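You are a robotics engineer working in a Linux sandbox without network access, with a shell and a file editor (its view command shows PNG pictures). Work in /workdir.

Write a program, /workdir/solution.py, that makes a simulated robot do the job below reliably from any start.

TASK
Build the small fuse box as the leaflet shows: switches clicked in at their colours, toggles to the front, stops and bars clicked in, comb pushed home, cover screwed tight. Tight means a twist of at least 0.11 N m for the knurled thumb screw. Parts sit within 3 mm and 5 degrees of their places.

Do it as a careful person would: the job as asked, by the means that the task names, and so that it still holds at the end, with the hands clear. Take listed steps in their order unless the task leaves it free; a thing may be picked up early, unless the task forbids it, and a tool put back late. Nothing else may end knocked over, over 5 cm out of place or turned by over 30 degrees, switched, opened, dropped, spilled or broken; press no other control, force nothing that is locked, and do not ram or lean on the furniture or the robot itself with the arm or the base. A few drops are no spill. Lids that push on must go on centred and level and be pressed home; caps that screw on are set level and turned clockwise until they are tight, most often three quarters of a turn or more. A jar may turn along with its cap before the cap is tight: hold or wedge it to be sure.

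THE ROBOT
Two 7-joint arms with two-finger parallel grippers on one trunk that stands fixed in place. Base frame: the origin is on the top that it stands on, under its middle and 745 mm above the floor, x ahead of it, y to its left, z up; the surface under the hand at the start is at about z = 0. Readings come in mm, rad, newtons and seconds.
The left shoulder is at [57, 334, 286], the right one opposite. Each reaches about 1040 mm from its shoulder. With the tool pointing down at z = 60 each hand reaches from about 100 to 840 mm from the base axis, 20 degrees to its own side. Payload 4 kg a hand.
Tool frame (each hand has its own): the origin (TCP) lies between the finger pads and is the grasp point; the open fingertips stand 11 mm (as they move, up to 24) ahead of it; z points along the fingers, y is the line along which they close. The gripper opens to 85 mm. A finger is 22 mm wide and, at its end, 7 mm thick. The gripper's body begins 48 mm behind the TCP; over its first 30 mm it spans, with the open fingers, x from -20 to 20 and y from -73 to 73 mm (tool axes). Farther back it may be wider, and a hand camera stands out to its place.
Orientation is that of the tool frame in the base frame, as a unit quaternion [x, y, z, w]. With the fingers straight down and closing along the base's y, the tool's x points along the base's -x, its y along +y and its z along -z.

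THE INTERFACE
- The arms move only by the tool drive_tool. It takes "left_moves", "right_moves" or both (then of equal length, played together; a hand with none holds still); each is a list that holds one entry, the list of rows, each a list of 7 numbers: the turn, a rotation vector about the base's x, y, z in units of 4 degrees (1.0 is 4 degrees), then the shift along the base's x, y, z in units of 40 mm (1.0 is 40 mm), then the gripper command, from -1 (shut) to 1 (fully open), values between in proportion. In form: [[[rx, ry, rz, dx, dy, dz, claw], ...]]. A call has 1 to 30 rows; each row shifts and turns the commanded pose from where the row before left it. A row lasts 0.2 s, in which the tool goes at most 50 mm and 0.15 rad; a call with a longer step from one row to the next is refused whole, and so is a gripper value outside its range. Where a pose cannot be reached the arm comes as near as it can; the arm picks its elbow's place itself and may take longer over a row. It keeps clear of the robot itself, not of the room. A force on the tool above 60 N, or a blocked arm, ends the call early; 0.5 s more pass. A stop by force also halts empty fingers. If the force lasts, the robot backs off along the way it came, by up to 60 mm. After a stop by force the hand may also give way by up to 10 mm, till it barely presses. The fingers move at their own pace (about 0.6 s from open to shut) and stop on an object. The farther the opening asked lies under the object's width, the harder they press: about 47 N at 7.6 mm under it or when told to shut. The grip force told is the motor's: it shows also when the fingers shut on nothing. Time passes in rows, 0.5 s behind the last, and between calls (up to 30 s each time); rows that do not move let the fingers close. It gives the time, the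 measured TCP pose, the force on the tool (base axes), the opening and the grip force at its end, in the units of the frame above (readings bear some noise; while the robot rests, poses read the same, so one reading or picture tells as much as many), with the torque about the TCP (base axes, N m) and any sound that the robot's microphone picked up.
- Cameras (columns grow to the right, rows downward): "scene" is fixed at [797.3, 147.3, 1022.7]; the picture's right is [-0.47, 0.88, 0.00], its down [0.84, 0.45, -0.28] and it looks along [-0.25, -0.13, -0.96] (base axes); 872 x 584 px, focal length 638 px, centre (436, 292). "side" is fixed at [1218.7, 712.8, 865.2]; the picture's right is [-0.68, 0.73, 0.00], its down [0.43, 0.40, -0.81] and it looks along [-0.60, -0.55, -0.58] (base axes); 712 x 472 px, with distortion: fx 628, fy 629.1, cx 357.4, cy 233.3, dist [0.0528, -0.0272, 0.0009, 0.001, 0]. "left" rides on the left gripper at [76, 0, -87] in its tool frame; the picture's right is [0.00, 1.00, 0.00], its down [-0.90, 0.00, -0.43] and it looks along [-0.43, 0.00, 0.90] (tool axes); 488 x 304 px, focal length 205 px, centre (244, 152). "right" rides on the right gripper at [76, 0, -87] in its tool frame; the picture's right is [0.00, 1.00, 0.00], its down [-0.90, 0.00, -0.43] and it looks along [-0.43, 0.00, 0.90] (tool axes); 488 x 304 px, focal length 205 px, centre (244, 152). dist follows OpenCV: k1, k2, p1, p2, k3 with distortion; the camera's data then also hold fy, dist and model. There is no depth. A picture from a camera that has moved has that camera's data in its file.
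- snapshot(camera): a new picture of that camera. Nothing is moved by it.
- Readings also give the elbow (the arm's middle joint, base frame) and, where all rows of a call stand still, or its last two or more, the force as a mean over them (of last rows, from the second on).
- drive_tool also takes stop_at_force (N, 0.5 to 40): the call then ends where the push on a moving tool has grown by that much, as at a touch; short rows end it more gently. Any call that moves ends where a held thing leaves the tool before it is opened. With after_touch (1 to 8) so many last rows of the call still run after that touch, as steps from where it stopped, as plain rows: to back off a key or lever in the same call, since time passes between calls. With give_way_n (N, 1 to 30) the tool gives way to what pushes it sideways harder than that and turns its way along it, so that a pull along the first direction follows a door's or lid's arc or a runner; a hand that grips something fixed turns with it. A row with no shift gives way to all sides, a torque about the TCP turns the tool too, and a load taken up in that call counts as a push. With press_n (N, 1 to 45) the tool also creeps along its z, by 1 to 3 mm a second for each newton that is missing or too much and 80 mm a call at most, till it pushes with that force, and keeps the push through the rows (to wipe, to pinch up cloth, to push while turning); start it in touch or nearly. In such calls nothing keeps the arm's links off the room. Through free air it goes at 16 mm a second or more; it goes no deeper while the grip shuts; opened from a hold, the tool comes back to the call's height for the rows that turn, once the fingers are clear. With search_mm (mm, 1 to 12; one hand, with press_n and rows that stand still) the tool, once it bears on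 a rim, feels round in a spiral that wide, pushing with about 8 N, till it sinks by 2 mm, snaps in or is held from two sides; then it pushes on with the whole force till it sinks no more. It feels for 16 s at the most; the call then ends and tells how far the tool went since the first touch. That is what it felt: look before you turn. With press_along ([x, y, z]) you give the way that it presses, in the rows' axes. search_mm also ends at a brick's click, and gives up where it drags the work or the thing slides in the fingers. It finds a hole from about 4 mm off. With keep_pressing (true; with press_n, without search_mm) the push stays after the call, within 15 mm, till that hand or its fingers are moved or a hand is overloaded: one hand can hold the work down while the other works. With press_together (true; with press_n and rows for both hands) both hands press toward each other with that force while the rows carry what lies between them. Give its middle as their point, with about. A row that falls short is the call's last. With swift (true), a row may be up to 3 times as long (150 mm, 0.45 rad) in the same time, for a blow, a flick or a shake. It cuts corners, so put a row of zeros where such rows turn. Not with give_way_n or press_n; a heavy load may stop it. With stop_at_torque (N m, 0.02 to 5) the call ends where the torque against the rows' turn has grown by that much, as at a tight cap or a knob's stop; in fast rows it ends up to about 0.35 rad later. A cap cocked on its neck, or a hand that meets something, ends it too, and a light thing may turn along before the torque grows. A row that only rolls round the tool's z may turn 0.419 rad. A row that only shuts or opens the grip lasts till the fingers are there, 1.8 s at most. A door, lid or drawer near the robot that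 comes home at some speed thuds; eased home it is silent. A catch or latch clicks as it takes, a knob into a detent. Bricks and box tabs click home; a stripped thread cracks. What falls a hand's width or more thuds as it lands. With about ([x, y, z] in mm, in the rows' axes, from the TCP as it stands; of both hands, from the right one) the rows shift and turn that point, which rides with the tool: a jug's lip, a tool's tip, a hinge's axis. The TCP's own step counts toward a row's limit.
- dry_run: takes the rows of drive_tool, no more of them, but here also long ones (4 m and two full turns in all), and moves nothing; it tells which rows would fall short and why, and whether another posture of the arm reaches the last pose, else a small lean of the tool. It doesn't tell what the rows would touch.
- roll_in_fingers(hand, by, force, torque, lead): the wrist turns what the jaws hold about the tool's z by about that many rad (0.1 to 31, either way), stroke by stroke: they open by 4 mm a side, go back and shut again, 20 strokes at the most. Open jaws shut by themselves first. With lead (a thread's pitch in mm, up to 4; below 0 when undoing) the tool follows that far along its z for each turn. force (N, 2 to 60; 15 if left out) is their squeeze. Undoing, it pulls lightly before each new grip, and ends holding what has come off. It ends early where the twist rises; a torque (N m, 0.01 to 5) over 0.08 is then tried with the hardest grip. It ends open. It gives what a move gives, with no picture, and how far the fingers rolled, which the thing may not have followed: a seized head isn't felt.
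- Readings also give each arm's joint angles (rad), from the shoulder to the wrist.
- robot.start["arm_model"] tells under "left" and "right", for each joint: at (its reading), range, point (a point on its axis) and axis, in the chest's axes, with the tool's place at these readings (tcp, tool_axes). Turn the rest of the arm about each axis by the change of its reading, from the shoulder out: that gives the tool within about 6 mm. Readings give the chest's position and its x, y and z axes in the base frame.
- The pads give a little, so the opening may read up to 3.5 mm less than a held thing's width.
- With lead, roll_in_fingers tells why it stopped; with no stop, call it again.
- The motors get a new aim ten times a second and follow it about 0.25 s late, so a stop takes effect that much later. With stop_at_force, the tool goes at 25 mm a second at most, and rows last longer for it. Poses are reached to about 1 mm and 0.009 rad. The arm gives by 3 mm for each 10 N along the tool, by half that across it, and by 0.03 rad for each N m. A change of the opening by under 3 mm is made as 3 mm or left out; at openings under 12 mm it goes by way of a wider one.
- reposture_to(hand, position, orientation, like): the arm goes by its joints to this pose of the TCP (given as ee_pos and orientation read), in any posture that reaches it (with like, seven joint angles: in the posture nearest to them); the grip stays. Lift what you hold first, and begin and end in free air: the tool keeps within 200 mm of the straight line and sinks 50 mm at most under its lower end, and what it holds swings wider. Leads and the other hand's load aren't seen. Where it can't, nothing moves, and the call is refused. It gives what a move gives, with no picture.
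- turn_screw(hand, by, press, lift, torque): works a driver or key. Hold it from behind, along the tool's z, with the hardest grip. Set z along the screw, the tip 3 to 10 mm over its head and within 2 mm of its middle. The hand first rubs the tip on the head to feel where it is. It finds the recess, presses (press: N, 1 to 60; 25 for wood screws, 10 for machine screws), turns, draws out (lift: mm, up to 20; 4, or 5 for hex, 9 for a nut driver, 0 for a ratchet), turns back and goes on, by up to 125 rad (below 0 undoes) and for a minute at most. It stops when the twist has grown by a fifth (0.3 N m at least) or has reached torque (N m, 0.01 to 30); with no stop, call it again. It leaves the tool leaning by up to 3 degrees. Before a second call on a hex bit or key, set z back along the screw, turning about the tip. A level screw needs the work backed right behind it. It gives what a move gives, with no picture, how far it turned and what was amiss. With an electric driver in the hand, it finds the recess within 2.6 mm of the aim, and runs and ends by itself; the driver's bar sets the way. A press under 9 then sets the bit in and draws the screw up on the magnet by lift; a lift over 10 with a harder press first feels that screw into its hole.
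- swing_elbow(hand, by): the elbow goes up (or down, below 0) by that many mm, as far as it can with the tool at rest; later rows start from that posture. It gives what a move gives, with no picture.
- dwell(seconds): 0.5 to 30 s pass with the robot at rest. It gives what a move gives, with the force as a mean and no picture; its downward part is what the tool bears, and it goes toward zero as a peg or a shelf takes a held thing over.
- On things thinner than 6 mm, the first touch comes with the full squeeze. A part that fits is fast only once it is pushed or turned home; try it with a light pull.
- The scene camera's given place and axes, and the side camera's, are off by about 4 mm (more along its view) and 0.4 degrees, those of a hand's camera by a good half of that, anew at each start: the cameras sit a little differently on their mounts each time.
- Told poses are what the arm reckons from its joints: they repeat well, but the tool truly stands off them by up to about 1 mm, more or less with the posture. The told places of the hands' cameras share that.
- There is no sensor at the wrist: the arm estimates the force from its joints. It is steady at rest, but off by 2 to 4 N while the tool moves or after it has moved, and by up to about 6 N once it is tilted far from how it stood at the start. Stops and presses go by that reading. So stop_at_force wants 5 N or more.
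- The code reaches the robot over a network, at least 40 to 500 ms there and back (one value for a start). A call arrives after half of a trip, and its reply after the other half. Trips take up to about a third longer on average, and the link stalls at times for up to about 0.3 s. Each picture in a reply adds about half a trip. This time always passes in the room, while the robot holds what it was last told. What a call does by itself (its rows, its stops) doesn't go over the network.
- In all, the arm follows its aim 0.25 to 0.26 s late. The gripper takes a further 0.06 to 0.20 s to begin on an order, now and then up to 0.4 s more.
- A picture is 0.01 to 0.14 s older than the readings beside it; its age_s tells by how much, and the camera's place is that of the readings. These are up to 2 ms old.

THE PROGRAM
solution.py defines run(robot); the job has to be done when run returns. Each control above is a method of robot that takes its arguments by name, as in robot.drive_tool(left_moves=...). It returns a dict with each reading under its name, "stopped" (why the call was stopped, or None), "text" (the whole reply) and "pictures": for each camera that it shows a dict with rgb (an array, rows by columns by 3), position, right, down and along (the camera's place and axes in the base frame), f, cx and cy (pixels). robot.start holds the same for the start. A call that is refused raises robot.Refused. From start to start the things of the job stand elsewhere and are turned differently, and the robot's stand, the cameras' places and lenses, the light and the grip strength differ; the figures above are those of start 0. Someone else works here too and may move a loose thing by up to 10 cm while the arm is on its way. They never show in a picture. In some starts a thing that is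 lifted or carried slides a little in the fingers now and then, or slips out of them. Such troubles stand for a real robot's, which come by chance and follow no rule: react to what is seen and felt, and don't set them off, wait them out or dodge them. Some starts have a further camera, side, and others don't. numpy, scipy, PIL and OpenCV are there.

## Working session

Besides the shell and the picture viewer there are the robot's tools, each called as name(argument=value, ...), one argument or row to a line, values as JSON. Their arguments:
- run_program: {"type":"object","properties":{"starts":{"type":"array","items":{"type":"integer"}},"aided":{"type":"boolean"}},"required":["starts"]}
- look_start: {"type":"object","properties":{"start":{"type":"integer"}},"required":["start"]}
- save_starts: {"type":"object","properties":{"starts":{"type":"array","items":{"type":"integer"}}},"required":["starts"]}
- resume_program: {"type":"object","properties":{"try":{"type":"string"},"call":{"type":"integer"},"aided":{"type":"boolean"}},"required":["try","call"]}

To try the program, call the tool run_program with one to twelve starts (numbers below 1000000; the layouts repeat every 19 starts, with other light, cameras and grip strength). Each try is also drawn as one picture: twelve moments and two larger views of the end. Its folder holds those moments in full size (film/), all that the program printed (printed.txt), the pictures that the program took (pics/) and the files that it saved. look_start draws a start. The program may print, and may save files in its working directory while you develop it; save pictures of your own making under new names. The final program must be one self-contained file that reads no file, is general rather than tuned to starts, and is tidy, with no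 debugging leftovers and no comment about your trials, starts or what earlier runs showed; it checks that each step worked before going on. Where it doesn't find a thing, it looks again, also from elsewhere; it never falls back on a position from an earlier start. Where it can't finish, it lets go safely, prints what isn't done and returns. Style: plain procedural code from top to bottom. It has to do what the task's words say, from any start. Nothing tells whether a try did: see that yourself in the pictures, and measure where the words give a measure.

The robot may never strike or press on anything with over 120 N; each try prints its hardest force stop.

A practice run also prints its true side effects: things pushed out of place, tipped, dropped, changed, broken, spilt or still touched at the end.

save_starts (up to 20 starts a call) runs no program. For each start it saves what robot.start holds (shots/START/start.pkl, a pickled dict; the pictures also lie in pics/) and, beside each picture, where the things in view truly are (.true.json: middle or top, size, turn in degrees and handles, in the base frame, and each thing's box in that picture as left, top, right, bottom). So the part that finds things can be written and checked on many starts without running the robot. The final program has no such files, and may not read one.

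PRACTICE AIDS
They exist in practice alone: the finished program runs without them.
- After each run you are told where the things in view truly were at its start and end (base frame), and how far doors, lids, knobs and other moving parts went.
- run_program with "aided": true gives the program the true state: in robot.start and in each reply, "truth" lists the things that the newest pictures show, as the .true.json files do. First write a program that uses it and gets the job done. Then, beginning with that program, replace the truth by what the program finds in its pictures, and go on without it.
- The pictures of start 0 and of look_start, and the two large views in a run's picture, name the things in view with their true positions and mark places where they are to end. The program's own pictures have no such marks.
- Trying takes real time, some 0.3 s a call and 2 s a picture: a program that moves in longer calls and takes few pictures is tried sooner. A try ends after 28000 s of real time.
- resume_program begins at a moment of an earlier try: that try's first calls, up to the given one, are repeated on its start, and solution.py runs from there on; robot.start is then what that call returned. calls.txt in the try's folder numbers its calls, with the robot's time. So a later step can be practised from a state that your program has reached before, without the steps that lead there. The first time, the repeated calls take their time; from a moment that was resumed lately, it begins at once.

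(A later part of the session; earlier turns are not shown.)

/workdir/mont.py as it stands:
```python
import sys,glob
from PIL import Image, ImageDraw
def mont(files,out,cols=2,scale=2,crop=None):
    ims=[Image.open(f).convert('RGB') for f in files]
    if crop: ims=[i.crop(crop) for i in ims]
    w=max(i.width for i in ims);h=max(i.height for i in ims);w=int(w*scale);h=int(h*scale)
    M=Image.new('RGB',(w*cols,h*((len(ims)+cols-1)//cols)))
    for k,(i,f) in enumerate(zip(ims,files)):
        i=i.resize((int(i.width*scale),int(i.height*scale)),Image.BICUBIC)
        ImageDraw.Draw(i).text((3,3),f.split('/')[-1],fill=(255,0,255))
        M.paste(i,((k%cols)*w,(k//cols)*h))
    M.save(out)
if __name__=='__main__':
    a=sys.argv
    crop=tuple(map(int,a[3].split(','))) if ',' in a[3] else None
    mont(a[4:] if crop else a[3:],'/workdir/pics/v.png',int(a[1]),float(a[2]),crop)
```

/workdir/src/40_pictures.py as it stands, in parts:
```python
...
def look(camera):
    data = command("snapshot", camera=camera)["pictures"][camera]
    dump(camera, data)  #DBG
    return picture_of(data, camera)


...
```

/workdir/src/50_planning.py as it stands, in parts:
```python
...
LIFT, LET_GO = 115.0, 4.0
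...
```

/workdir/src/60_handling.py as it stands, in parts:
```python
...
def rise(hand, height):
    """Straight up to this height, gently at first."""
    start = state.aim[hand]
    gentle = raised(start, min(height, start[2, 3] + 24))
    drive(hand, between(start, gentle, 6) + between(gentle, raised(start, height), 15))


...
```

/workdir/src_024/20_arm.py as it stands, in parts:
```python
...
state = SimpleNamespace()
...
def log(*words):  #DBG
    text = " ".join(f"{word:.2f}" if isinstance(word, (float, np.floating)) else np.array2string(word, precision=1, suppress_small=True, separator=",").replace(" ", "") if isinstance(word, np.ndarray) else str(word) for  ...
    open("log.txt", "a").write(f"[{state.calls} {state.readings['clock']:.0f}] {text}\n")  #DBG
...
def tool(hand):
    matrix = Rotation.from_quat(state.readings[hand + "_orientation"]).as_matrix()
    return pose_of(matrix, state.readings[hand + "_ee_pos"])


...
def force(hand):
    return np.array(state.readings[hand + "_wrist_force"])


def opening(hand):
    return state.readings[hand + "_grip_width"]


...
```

resume_program(
  try="027_start8",
  call=600,
)

```text
start 8: the program ran to its end; ended at 1055 s after 14 calls; force stops 0; side effects: none; picture: runs/028_start8/film.png
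truly, at the start (base frame, mm): fuse box base middle [469.0, 77.0, 46.0], turned -177.0 degrees; busbar comb middle [554.0, -295.0, 16.0], turned 90.0 degrees; fuse box cover middle [407.0, -250.0, 43.0], turned 90.0 degrees; main switch middle [467.0, 275.0, 46.0], turned 90.0 degrees; earth trip middle [467.0, 343.0, 46.0], turned 90.0 degrees; orange breaker middle [350.0, 215.0, 46.0], turned 90.0 degrees; yellow breaker middle [350.0, 265.0, 46.0], turned 90.0 degrees; yellow breaker middle [467.0, 215.0, 46.0], turned 90.0 degrees; orange breaker middle [350.0, 365.0, 46.0], turned 90.0 degrees; purple breaker middle [350.0, 315.0, 46.0], turned 90.0 degrees; purple breaker middle [350.0, 415.0, 46.0], turned 90.0 degrees; rail end stop middle [446.0, 415.0, 26.0], turned -180.0 degrees; rail end stop middle [488.0, 415.0, 26.0], turned 180.0 degrees; neutral bar middle [555.0, 255.0, 20.0], turned 90.0 degrees; earth bar middle [555.0, 370.0, 20.0], turned 90.0 degrees; knurled thumb screw middle [560.0, -185.0, 23.0], turned 90.0 degrees
truly, at the end (base frame, mm): fuse box base middle [468.0, 76.0, 46.0], turned -177.0 degrees; fuse box cover middle [468.0, 76.0, 67.0], turned -177.0 degrees; main switch middle [541.0, 74.0, 72.0], turned -177.0 degrees; earth trip middle [505.0, 72.0, 72.0], turned -177.0 degrees; orange breaker middle [478.0, 71.0, 72.0], turned -178.0 degrees; yellow breaker middle [442.0, 69.0, 72.0], turned -178.0 degrees; yellow breaker middle [460.0, 70.0, 72.0], turned -177.0 degrees; orange breaker middle [424.0, 69.0, 72.0], turned -177.0 degrees; purple breaker middle [388.0, 67.0, 72.0], turned -178.0 degrees; purple breaker middle [406.0, 68.0, 72.0], turned -177.0 degrees; knurled thumb screw middle [560.0, -185.0, 23.0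], turned 90.0 degrees; knurled thumb screw middle [582.0, 76.0, 89.0], turned 4.0 degrees; fuse box kit board middle [450.0, 40.0, 11.0], turned 90.0 degrees; fuse box leaflet middle [163.0, -35.0, 133.0], turned 88.0 degrees
record 26.0000000000002 /workdir/runs/027_start8 596 1041.1 1046.2
```

```bash
cd /workdir; cut -c1-170 runs/028_start8/log.txt; python mont.py 3 2.2 150,120,340,304 $(ls runs/028_start8/pics/*_right.png | tail -7)
```

```text
[596 1046] resumed /workdir/runs/027_start8 14
[596 1046] tool kit [-113.8,5.5,105.8] x axis [10.,0.,-0.] w 22.10 [-0.7,-1.8,0.8]
[597 1046] spare 16
[602 1050] 0 []
[604 1051] 1 []
[606 1052] 2 []
[608 1054] 3 []
[610 1055] 4 []
```

View /workdir/pics/v.png

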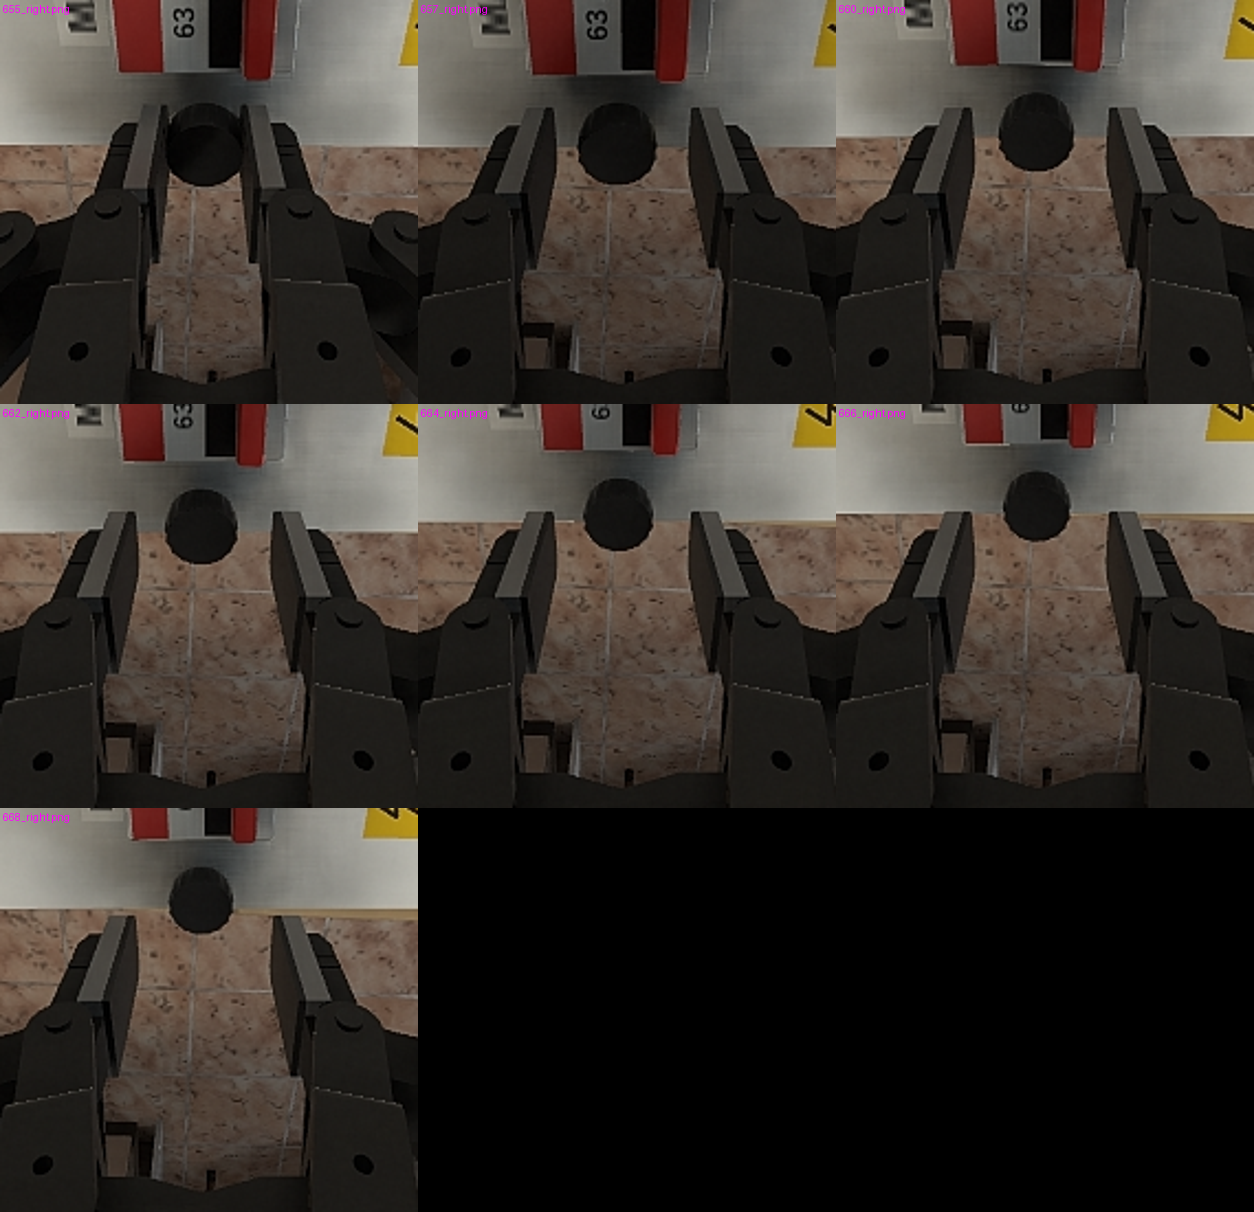

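```bash
cd /workdir && cat > dev/x_rel.py <<'EOF'
def experiment():
    h = state.held.hand
    state.aim[h] = tool(h); state.width[h] = 38.1
    state.held = None
    log('w', opening(h), force(h), state.readings['text'][-300:])
    look(h)
    look(h)
    rise(h, tool(h)[2, 3] + LIFT)
    log(state.heard)
    look(h); look('scene')
EOF
```

```text
(no output)
```

resume_program(
  try="027_start8",
  call=601,
)

```text
start 8: the program ran to its end; ended at 1052 s after 5 calls; force stops 0; side effects: fusebox thumb1 on the floor; picture: runs/029_start8/film.png
truly, at the start (base frame, mm): fuse box base middle [469.0, 77.0, 46.0], turned -177.0 degrees; busbar comb middle [554.0, -295.0, 16.0], turned 90.0 degrees; fuse box cover middle [407.0, -250.0, 43.0], turned 90.0 degrees; main switch middle [467.0, 275.0, 46.0], turned 90.0 degrees; earth trip middle [467.0, 343.0, 46.0], turned 90.0 degrees; orange breaker middle [350.0, 215.0, 46.0], turned 90.0 degrees; yellow breaker middle [350.0, 265.0, 46.0], turned 90.0 degrees; yellow breaker middle [467.0, 215.0, 46.0], turned 90.0 degrees; orange breaker middle [350.0, 365.0, 46.0], turned 90.0 degrees; purple breaker middle [350.0, 315.0, 46.0], turned 90.0 degrees; purple breaker middle [350.0, 415.0, 46.0], turned 90.0 degrees; rail end stop middle [446.0, 415.0, 26.0], turned -180.0 degrees; rail end stop middle [488.0, 415.0, 26.0], turned 180.0 degrees; neutral bar middle [555.0, 255.0, 20.0], turned 90.0 degrees; earth bar middle [555.0, 370.0, 20.0], turned 90.0 degrees; knurled thumb screw middle [560.0, -185.0, 23.0], turned 90.0 degrees
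truly, at the end (base frame, mm): 
record 28.90000000000012 /workdir/runs/027_start8 596 1041.1 1047.4
```

```bash
cd /workdir; cut -c1-170 runs/029_start8/log.txt; python mont.py 3 2.2 150,60,340,260 $(ls runs/029_start8/pics/*_right.png | tail -3)
```

```text
[596 1047] resumed /workdir/runs/027_start8 14
[596 1047] w 38.10 [-1.6,-0.4,0.2] th: 38.1
right_finger_force: 0.0
right_joint angles: [0.648, 1.018, -0.04, 0.824, 0.035, 1.3, 2.508]
right_elbow: [349.1, -119.1, 507.0]
right joints allow a turn about the tool's z of: [5.934, -0.698]
chest position: [0.2, -0.1, 285.7]
chest axes: [[1.0, 0.0, 0.0], [0.0, 1.0, 0.0], [0.0, 0.0, 1.0]]
[599 1047]   * drive_tool None ['thud'] 
[599 1051] ['thud']
```

View /workdir/pics/v.png

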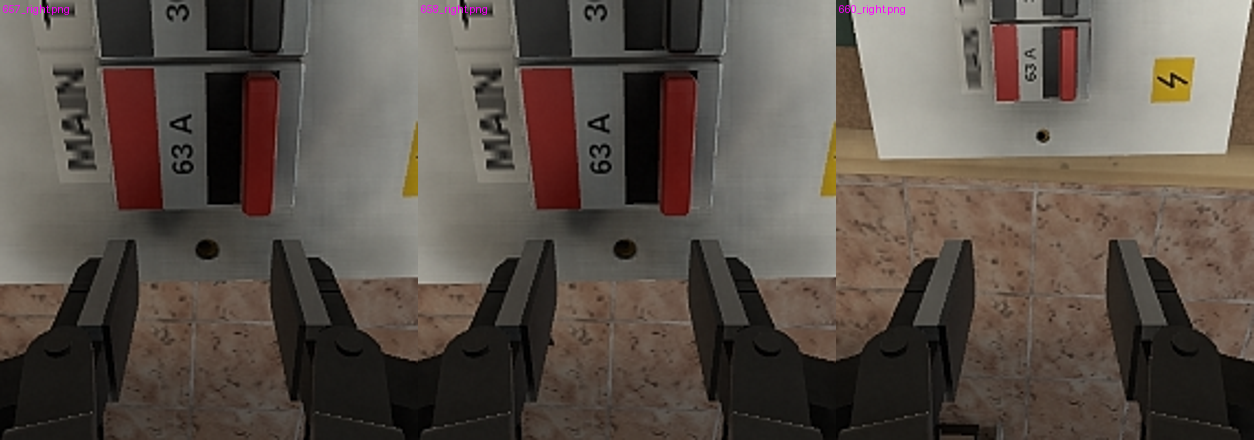

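```bash
cd /workdir && cat dev/test.txt && wc -l src/*.py && cat src/00_head.py src/10_geometry.py src/20_arm.py
```

```text
{'resume':27,'experiment':'x_rel.py'}
   10 src/00_head.py
   26 src/05_colours.py
   69 src/10_geometry.py
  164 src/20_arm.py
   16 src/25_debug.py
  170 src/30_shapes.py
  232 src/35_parts.py
  235 src/40_pictures.py
  279 src/45_finding.py
  187 src/50_planning.py
  194 src/60_handling.py
  252 src/65_fasten.py
   59 src/70_job.py
 1893 total
"""Builds the small fuse box as its leaflet shows."""

import re
from functools import cache
from types import SimpleNamespace

import cv2
import numpy as np
from scipy.spatial.transform import Rotation

# ---------------------------------------------------------------- geometry

def turn(vector):
    """Rotation matrix of a rotation vector."""
    return cv2.Rodrigues(np.asarray(vector, float).reshape(3, 1))[0]


def turn_vector(matrix):
    return Rotation.from_matrix(matrix[:3, :3]).as_rotvec()


def pose_of(matrix=None, place=(0, 0, 0)):
    pose = np.eye(4)
    if matrix is not None:
        pose[:3, :3] = matrix
    pose[:3, 3] = place
    return pose


def shift(x=0.0, y=0.0, z=0.0):
    return pose_of(None, (x, y, z))


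def about_x(degrees):
    return pose_of(turn([np.radians(degrees), 0, 0]))


def about_y(degrees):
    return pose_of(turn([0, np.radians(degrees), 0]))


def about_z(degrees):
    return pose_of(turn([0, 0, np.radians(degrees)]))


def inverse(pose):
    back = pose[:3, :3].T
    return pose_of(back, -back @ pose[:3, 3])


def apply(pose, points):
    return np.asarray(points, float) @ pose[:3, :3].T + pose[:3, 3]


def unit(vector):
    return vector / np.maximum(np.linalg.norm(vector, axis=-1, keepdims=True), 1e-12)


def placed(pose, place):
    """The same orientation at another place."""
    return pose_of(pose[:3, :3], place)


def raised(pose, height):
    """The same pose at another height."""
    return placed(pose, (pose[0, 3], pose[1, 3], height))


def gap_between(a, b):
    """Distance in mm and angle in degrees between two poses."""
    angle = np.linalg.norm(turn_vector(a[:3, :3] @ b[:3, :3].T))
    return np.linalg.norm(a[:3, 3] - b[:3, 3]), np.degrees(angle)


def heading(vector):
    return np.degrees(np.arctan2(vector[1], vector[0]))


POINT_DOWN = about_y(180)
# ---------------------------------------------------------------- the arms

HANDS = ("left", "right")
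OPEN = 85.0

state = SimpleNamespace()
state.calls = 0  #DBG


class Dropped(Exception):
    """The held thing has slipped out of the fingers."""


def log(*words):  #DBG
    text = " ".join(f"{word:.2f}" if isinstance(word, (float, np.floating)) else np.array2string(word, precision=1, suppress_small=True, separator=",").replace(" ", "") if isinstance(word, np.ndarray) else str(word) for word in words)  #DBG
    open("log.txt", "a").write(f"[{state.calls} {state.readings['clock']:.0f}] {text}\n")  #DBG
#DBG
#DBG
def command(name, **arguments):
    """One call of the robot; its readings are kept."""
    state.calls += 1  #DBG
    reply = getattr(state.robot, name)(**arguments)
    if reply.get("stopped") or "heard" in reply["text"] or "out of reach" in reply["text"]: log("  *", name, str(reply.get("stopped"))[:90], re.findall(r"heard: (.*)", reply["text"]), "out of reach" * ("out of reach" in reply["text"]))  #DBG
    state.readings.update(reply)
    state.heard += re.findall(r"heard: (.*)", reply["text"])
    return reply


def tool(hand):
    matrix = Rotation.from_quat(state.readings[hand + "_orientation"]).as_matrix()
    return pose_of(matrix, state.readings[hand + "_ee_pos"])


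def joints(hand):
    return np.array(state.readings[hand + "_joint angles"])


def force(hand):
    return np.array(state.readings[hand + "_wrist_force"])


def opening(hand):
    return state.readings[hand + "_grip_width"]


def other(hand):
    return "left" if hand == "right" else "right"


def check_grip(hand):
    if state.held and state.held.hand == hand and (opening(hand) < 1.5 or "left the tool" in state.readings["text"]):
        raise Dropped


def chain(hand, angles):
    """Tool pose, joint points and joint axes of an arm at these joint angles."""
    model = state.arms[hand]
    matrix, offset = np.eye(3), model.chest
    points, axes = [], []
    for point, axis, change in zip(model.point, unit(model.axis), angles - model.at):
        points.append(matrix @ point + offset)
        axes.append(matrix @ axis)
        matrix = matrix @ turn(axis * change)
        offset = points[-1] - matrix @ point
    return pose_of(matrix @ model.tool_axes.T, matrix @ model.tcp + offset), np.array(points), np.array(axes)


def posture_for(hand, goal):
    """Joint angles for a tool pose with the elbow at its highest, and their strain (0 easy, over 1 at a limit)."""
    model = state.arms[hand]
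    upper, fore, last = model.lengths
    wrist = goal[:3, 3] - last * goal[:3, 2] - model.shoulder
    bend = (wrist @ wrist - upper ** 2 - fore ** 2) / (2 * upper * fore)
    if abs(bend) > 0.975:
        return None, np.inf
    bend, swing = np.arccos(bend), np.arctan2(wrist[1], wrist[0])
    lift = np.arctan2(np.hypot(*wrist[:2]), wrist[2]) - np.arctan2(fore * np.sin(bend), upper + fore * np.cos(bend))
    rest = (turn([0, 0, swing]) @ turn([0, lift + bend, 0])).T @ goal[:3, :3] @ model.upright.T
    side = 1 if rest[0, 2] > 0 else -1
    angles = model.signs * [swing, lift, 0, bend, np.arctan2(side * rest[1, 2], side * rest[0, 2]),
                            side * np.arccos(np.clip(rest[2, 2], -1, 1)),
                            np.arctan2(side * rest[2, 1], -side * rest[2, 0])]
    room = np.minimum(angles - model.range[:, 0], model.range[:, 1] - angles)
    tight = np.r_[1 - room / 0.3, 1 - (bend - 0.25) / 0.4, 1 - abs(angles[5]) / 0.4]
    return angles, np.maximum(tight, 0).sum() + (np.inf if room.min() < 0.04 else 0)


def between(start, goal, step=45.0):
    """Poses on the straight way to the goal, a row apart."""
    rotation, way = turn_vector(goal @ inverse(start)), goal[:3, 3] - start[:3, 3]
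    count = int(max(np.linalg.norm(way) / step, np.linalg.norm(rotation) / 0.14)) + 1
    return [pose_of(turn(rotation * part) @ start[:3, :3], start[:3, 3] + way * part)
            for part in np.arange(1, count + 1) / count]


def drive(hand, poses, width=None, **options):
    """Play the poses as rows. Gives the last reply."""
    if width is not None:
        state.width[hand] = width
    claw = float(np.clip(2 * state.width[hand] / OPEN - 1, -1, 1))
    for first in range(0, len(poses), 30):
        rows, last = [], state.aim[hand]
        for pose in poses[first:first + 30]:
            rotation = np.degrees(turn_vector(pose @ inverse(last))) / 4
            rows.append([*map(float, rotation), *map(float, (pose[:3, 3] - last[:3, 3]) / 40), claw])
            last = pose
        reply = command("drive_tool", **{hand + "_moves": [rows]}, **options)
        cut_short = reply["stopped"] or "out of reach" in reply["text"]
        state.aim[hand] = tool(hand) if cut_short else last
        check_grip(hand)
        if cut_short:
            break
    return reply


def move(hand, *goals, width=None, step=45.0, **options):
    """Go straight from one goal to the next."""
    starts = [state.aim[hand], *goals]
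    return drive(hand, [pose for start, goal in zip(starts, goals) for pose in between(start, goal, step)],
                 width, **options)


def settle(hand, goal, width=None, step=45.0):
    """Go to a goal in free air and take out what the arm stands off its aim."""
    move(hand, goal, width=width, step=step)
    for _ in range(2):
        distance, angle = gap_between(tool(hand), goal)
        if distance < 0.5 and angle < 0.3:
            break
        state.aim[hand] = tool(hand)
        move(hand, goal)
    return gap_between(tool(hand), goal)[0] < 2.5


def set_fingers(hand, width):
    return drive(hand, [state.aim[hand]], width)


def reposture(hand, goal, angles, splits=2):
    """Go by the joints to a pose with these angles; a way that is refused is tried in halves."""
    try:
        command("reposture_to", hand=hand, position=goal[:3, 3].tolist(), like=angles.tolist(),
                orientation=Rotation.from_matrix(goal[:3, :3]).as_quat().tolist())
    except state.robot.Refused as refusal:  #DBG    except state.robot.Refused:
        log("REFUSED", str(refusal)[:200])  #DBG
        if splits:
            halfway = (joints(hand) + angles) / 2
            reposture(hand, chain(hand, halfway)[0], halfway, splits - 1)
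            reposture(hand, goal, angles, splits - 1)
    state.aim[hand] = tool(hand)
    check_grip(hand)


def take_over(robot):
    start = robot.start
    state.robot, state.readings, state.heard, state.held, state.arms = robot, dict(start), [], None, {}
    for hand in HANDS:
        model = SimpleNamespace(**{key: np.array(value, float) for key, value in start["arm_model"][hand].items()})
        model.chest, state.arms[hand] = np.array(start["chest position"], float), model
        pose, points, axes = chain(hand, np.zeros(7))
        model.shoulder, model.upright = np.r_[points[0, :2], points[1, 2]], pose[:3, :3]
        model.lengths, model.signs = np.diff(np.r_[points[1::2, 2], pose[2, 3]]), np.sign(axes.sum(axis=1))
    state.aim = {hand: tool(hand) for hand in HANDS}
    state.width = {hand: OPEN for hand in HANDS}
```

```bash
cd /workdir && cat src/65_fasten.py src/70_job.py
```

```text
# ---------------------------------------------------------------- fastening

def seated_tool(way):
    """The tool pose that has the held thing in its seat."""
    return state.base.pose @ way @ inverse(state.held.hold)


def bring_over(seat, gap, aside=0.0):
    """Bring the held thing down to this gap over its seat, so far aside along the rail. Gives the way it fits, or None."""
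    hand = state.held.hand
    for _ in range(3):
        way = choose_seat(hand, seat)
        if way is None or not travel(hand, hover(seated_tool(way))):
            break
        if CHANCE.random() < TEST.get("drop_seat", 0): test_drop(hand)  #DBG
        planned, picture = seated_tool(way), look(hand)
        if not (check_hold(picture) and check_base(picture)):
            break
        goal = seated_tool(way)
        if gap_between(goal, planned)[0] > 20 or gap_between(goal, planned)[1] > 5:
            continue
        offset = shift(*aside * state.base.pose[:3, 0])
        settle(hand, offset @ raised(goal, tool(hand)[2, 3]))
        if lower(hand, offset @ hover(goal, gap)) and check_base(look(hand)):
            log("  lined up", (seated_tool(way) - goal)[:3, 3], gap_between(seated_tool(way), goal)[1])  #DBG
            if max(gap_between(seated_tool(way), goal)) < 4:
                return way
        rise(hand, goal[2, 3] + LIFT)
    return None


def has_snapped():
    return "snap" in "".join(state.heard)


def push(hand, way, most, rest):
    """Push on in short steps, giving way to the sides, till something snaps or the force is reached."""
    trace = []  #DBG
    for _ in range(14):
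        felt = force(hand) - rest
        along = -felt @ way
        trace.append(f"{tool(hand)[:3, 3] @ way:.1f}:{along:.0f}")  #DBG
        if along > most or has_snapped():
            break
        if move(hand, shift(*(4 * way + 0.25 * (felt + along * way) * (along > 6))) @ state.aim[hand])["stopped"]:
            break
    log("  push", *trace, state.heard, felt)  #DBG
    move(hand, tool(hand))


def feel_in(seated, rim):
    """Lower the held thing past a rim so far over its seat; where it lands on the rim, try again round about."""
    hand = state.held.hand
    for x, y in sorted(grid(1.4, 1.4, 0.7), key=np.linalg.norm)[:21]:
        aim = shift(*state.base.pose[:3, :2] @ [x, y]) @ seated
        settle(hand, hover(aim, rim + 4))
        move(hand, hover(aim, rim - 4.5), step=3)
        log("  feel", x, y, (tool(hand) - seated)[:3, 3], force(hand))  #DBG
        if tool(hand)[2, 3] < seated[2, 3] + rim - 3:
            lower(hand, hover(aim, -2))
            log("  felt in", (tool(hand) - seated)[:3, 3], force(hand))  #DBG
            return tool(hand)[2, 3] < seated[2, 3] + 3.5
        move(hand, hover(aim, rim + 4))
    return False


def is_at(thing, seat, leeway=(3, 3, 3), angle=5):
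    """Whether a thing is no farther from a seat than the leeway along each axis of the kit, and no more askew."""
    pose = inverse(state.base.pose) @ thing.pose
    return any((np.abs((pose - way)[:3] @ np.r_[thing.kind.middle, 1]) < leeway).all() and gap_between(pose, way)[1] < angle
               for way in seats_for(thing.kind, seat))


def sits_at(thing, seat, leeway=(2, 2, 2), angle=4):
    """Check in pictures, from where the hand is or else from other sides, that a thing sits at a seat."""
    place = apply(state.base.pose @ seat, thing.kind.middle)
    hand = hand_for(place)
    for view in range(3):
        if view and not all(travel(hand, pose) for pose in views_of(hand, place, 2, 240)[view - 1:view]):
            continue
        picture, thing.pose, thing.views = look(hand), state.base.pose @ seat, []
        if check_base(picture):
            thing.pose, share = fit([picture], thing.kind.shape, state.base.pose @ seat, [2, 2, 0.4, 0.5, 0.5, 2],
                                    surroundings(thing), pivot=shift(*thing.kind.middle))
            log("  sits", (inverse(state.base.pose @ seat) @ thing.pose)[:3, 3], gap_between(state.base.pose @ seat, thing.pose)[1], "share", share)  #DBG
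            if share > LEAST_SHARE and is_at(thing, seat, leeway, angle):
                return True
    return False


def build_in(thing, seat):
    """If the thing is seen in its seat, it counts as a piece of the base from now on."""
    if not sits_at(thing, seat):
        return False
    state.base.kind = built_kind(state.base.kind.blocks + [(seat @ pose, *rest) for pose, *rest in thing.kind.blocks])
    state.things = [one for one in state.things if one is not thing]
    state.built.append((thing.name, seat))  #DBG
    return True


def click_in(seat):
    """Press the held switch, stop or bar into its seat till it clicks."""
    thing, hand = state.held, state.held.hand
    aside = 0.0 if "bar" in thing.name else 2.5 * (np.sign(seat[0, 3]) if "stop" in thing.name else 1)
    for attempt in range(3):
        way = bring_over(seat, 12, aside)
        if way is None:
            return
        seated = shift(*0.1 * aside * state.base.pose[:3, 0]) @ seated_tool(way)
        settle(hand, hover(seated, 10))
        rest = force(hand)
        lower(hand, hover(seated, 1))
        log("  down", (tool(hand) - seated)[:3, 3], force(hand) - rest)  #DBG
        if tool(hand)[2, 3] < seated[2, 3] + 4:
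            push(hand, DOWN, 44 + 4 * attempt, rest)
        thing.fast = has_snapped() or not lower(hand, hover(tool(hand), 15))
        if thing.fast:
            return let_go(state.base.pose @ way)
        rise(hand, seated[2, 3] + LIFT)


def check_click(thing, seat):
    return thing.fast and is_at(thing, seat) and build_in(thing, seat)


def lay_on_ribs(seat):
    """Lay the held comb on its ribs, in front of the switches."""
    hand, way = state.held.hand, bring_over(seat, 12)
    if way is not None:
        settle(hand, hover(seated_tool(way), 10))
        lower(hand, hover(seated_tool(way), -1.5))
        let_go(state.base.pose @ way)


def push_home(thing, seat):
    """Push the comb along its ribs into the switches, with the tips of the shut fingers."""
    if not (is_at(thing, shift(y=7) @ seat, (5, 17, 3), 10) and check_base(look(hand_for(middle_of(thing))))):
        return False
    hand, way = hand_for(middle_of(thing)), state.base.pose[:3, 1]
    poses = [state.base.pose @ shift(COMB_X + 2.5, COMB_Y - 22.5, RIB_TOP + 2.5) @ about_z(angle) @ POINT_DOWN
             @ shift(z=-fingertip(0)) for angle in (90, -90)]
    home = min(poses, key=lambda pose: posture_for(hand, pose)[1] + gap_between(pose, tool(hand))[1] / 300)
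    start = shift(*-32 * way) @ home
    set_fingers(hand, 0)
    if travel(hand, hover(start)) and lower(hand, start):
        log("COMB READY")  #DBG
        look(hand)  #DBG
        settle(hand, start)
        move(hand, shift(*0.5 * way) @ home, step=3)
        log("  comb", (tool(hand) - home)[:3, 3], force(hand), state.heard)  #DBG
        move(hand, shift(*-6 * way) @ home)
    rise(hand, home[2, 3] + LIFT)
    set_fingers(hand, OPEN)
    return build_in(thing, shift(COMB_X, COMB_Y, RIB_TOP))


def slip_in(seat):
    """Lower the held cover over the switches, or the held screw into its hole."""
    hand, rim = state.held.hand, SCREW_DROP if state.held.name == "screw" else COVER_DROP
    for _ in range(3):
        way = bring_over(seat, rim + 13)
        if way is None:
            return
        seated = seated_tool(way)
        if feel_in(seated, rim):
            return let_go(state.base.pose @ way)
        rise(hand, seated[2, 3] + LIFT)


def check_cover(thing, seat):
    return is_at(thing, seat) and build_in(thing, seat)


def tighten(hand, grasp):
    """Turn the screw between the open fingers clockwise, stroke by stroke, till they slip on it. False if they never do."""
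    twists = []
    for _ in range(60):
        set_fingers(hand, 0)
        if not 17 < opening(hand) < 26:
            break
        drive(hand, [hover(grasp, -1) @ about_z(angle) for angle in (-10, 10, 30)])
        lag = 30 - np.degrees(turn_vector(inverse(grasp) @ tool(hand))[2])
        twists.append((state.readings[hand + "_ft_torque"][2] + lag / 2.2) / 2)
        log("  stroke", len(twists), state.readings[hand + "_ft_torque"][2], lag, force(hand), opening(hand))  #DBG
        grasp = shift(*0.08 * force(hand)[:2]) @ grasp
        set_fingers(hand, 28)
        if len(twists) > 12 and np.mean(twists[-3:]) > np.median(twists[:-3]) + 0.16:
            return True
        drive(hand, [grasp @ about_z(angle) for angle in (10, -10, -30)])
    set_fingers(hand, 28)
    return False


def turn_tight(thing, seat):
    """Screw in the thumb screw that stands in its hole."""
    if not is_at(thing, shift(z=-THREAD / 2) @ seat, (3, 3, THREAD), 20):
        return False
    tight = shift(z=-THREAD) @ seat
    grasps = [(hand, state.base.pose @ tight @ shift(z=15) @ about_z(flip) @ POINT_DOWN @ shift(z=-fingertip(22)))
              for hand in HANDS for flip in (0, 180)]
    hand, grasp = min(grasps, key=lambda pair: 0.4 * is_parked(pair[0]) + gap_between(pair[1], tool(pair[0]))[1] / 500
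                      + max(posture_for(pair[0], pair[1] @ about_z(angle))[1] for angle in range(-30, 31, 15)))
    set_fingers(hand, 28)
    if not (travel(hand, hover(grasp, 50)) and (sits_at(thing, seat) or sits_at(thing, tight))):
        return False
    grasp = shift(*(thing.pose - grasp)[:2, 3]) @ grasp
    slipped = travel(hand, hover(grasp, 50)) and settle(hand, hover(grasp, 28)) and lower(hand, grasp) \
        and settle(hand, grasp @ about_z(-30)) and tighten(hand, grasp)
    move(hand, raised(grasp, tool(hand)[2, 3]))
    rise(hand, grasp[2, 3] + 50)
    return slipped and build_in(thing, tight)


def install(name, seat, bring_in, finish):
    """Fetch a thing of this name, by way of the mat where it needs another grip, bring it into its seat and finish it."""
    seen, chosen, setbacks = None, None, 0
    log("=====", name, "cpu", time.process_time(), "MB", resource.getrusage(resource.RUSAGE_SELF).ru_maxrss // 1000)  #DBG
    for _ in range(80):
        things = [thing for thing in state.things if thing.name == name and thing.pose is not None]
        if any(finish(thing, seat) for thing in things):
            return True
        plans = [(*choose_grip(thing, seat), thing) for thing in [one for one in things if one is chosen] or things]
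        cost, hand, grip, thing = min(plans, key=lambda plan: plan[0], default=(np.inf, None, None, None))
        if cost == np.inf:
            log("no plan", len(things))  #DBG
            setbacks += 1
            if setbacks > 4:
                break
            look_again(thing) if thing and setbacks % 2 else search(name, setbacks > 1)
            continue
        above = hover(thing.pose @ grip.pose)
        distance, angle = gap_between(tool(hand), above)
        log("plan", hand, "cost", cost, "grip", grip.width, grip.seats, "tool", above[:3, 3], heading(above[:3, 0]), "lean", np.degrees(np.arccos(-above[2, 2] * 0.999999)))  #DBG
        if seen is not thing or distance > 30 or angle > 15:
            seen = thing if travel(hand, above) and locate(hand, thing) else None
            if seen is None:
                look_again(thing)
            continue
        seen, chosen = None, thing
        try:
            if not pick_up(hand, thing, grip):
                look_again(thing)
                continue
            setbacks = 0
            if check_hold(look(hand)):
                bring_in(seat)
            if state.held:
                put_down(seat)
        except Dropped:
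            after_drop()
            search(name, False)
    return False
# ---------------------------------------------------------------- the job

STEPS = [*[(colour + " switch", shift(x, RAIL_Y, RAIL_TOP - NOTCH), click_in, check_click)
           for (colour, _), x in zip(SWITCH_ROW, SWITCH_X)],
         *[("end stop", shift(94.4 * end, RAIL_Y, RAIL_TOP - NOTCH), click_in, check_click) for end in (-1, 1)],
         ("blue bar", shift(-POCKET_X, POCKET_Y, PLATE_TOP), click_in, check_click),
         ("green bar", shift(POCKET_X, POCKET_Y, PLATE_TOP), click_in, check_click),
         ("comb", shift(COMB_X, COMB_Y - 20, RIB_TOP), lay_on_ribs, push_home),
         ("cover", shift(0, 0, PLATE_TOP), slip_in, check_cover),
         *[("screw", shift(POST_X * end, RAIL_Y, PLATE_TOP + COVER_TOP - SCREW_DROP), slip_in, turn_tight)
           for end in (-1, 1)]]


def get_ready(robot):
    """Clear the view, find the mat and everything on it, and learn how the cameras sit."""
    take_over(robot)
    state.lens = inverse(tool("left")) @ picture_of(robot.start["pictures"]["left"], "left").told
    state.mount, state.mat_tones = {camera: np.eye(4) for camera in ("scene", *HANDS)}, {}
    state.things = [SimpleNamespace(name=name, kind=KINDS[name], pose=None, last=None, views=[], failed=[], fast=False)
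                    for name in ["base", *[step[0] for step in STEPS], "holder", "holder"]]
    state.base = state.things[0]
    for hand in HANDS:
        reposture(hand, parking(hand), posture_for(hand, parking(hand))[0])
    for _ in range(3):
        picture = look("scene")
        state.bench = find_bench(picture)
        if state.bench is None:
            continue
        for thing in state.things:
            thing.pose = None
        spot_missing(picture, [1e6])
        seen_at = state.base.pose
        if seen_at is not None and all(calibrate(hand) for hand in HANDS[::-1]):
            correction = state.base.pose @ inverse(seen_at)
            state.mount["scene"] = inverse(picture.told) @ correction @ camera_pose(picture)
            log("scene correction", (state.base.pose - seen_at)[:3, 3])  #DBG
            fit([picture], state.base.kind.shape, state.base.pose, np.full(6, 1e-3), [], [4] * 3 + [0.2] * 3, (3, 2, 1.5))
            state.bench = find_bench(picture)
            for thing in state.things[1:]:
                thing.pose = None
            spot_missing(picture)
            log("ready: missing", [thing.name for thing in state.things if thing.pose is None])  #DBG
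            return True
    return False


def run(robot):
    if "resume" in TEST:  #DBG
        exec(open("/workdir/dev/resume.py").read(), globals())  #DBG
        return resume(robot)  #DBG
    done = 0
    if get_ready(robot):
        while done < len(STEPS) and install(*STEPS[done]):
            done += 1
    for hand in HANDS:
        park(hand)
    log("END", done, "cpu", time.process_time())  #DBG
    look("scene")  #DBG
    print("Not done: " + ", ".join(step[0] for step in STEPS[done:]) if done < len(STEPS) else "The fuse box is built.")
```

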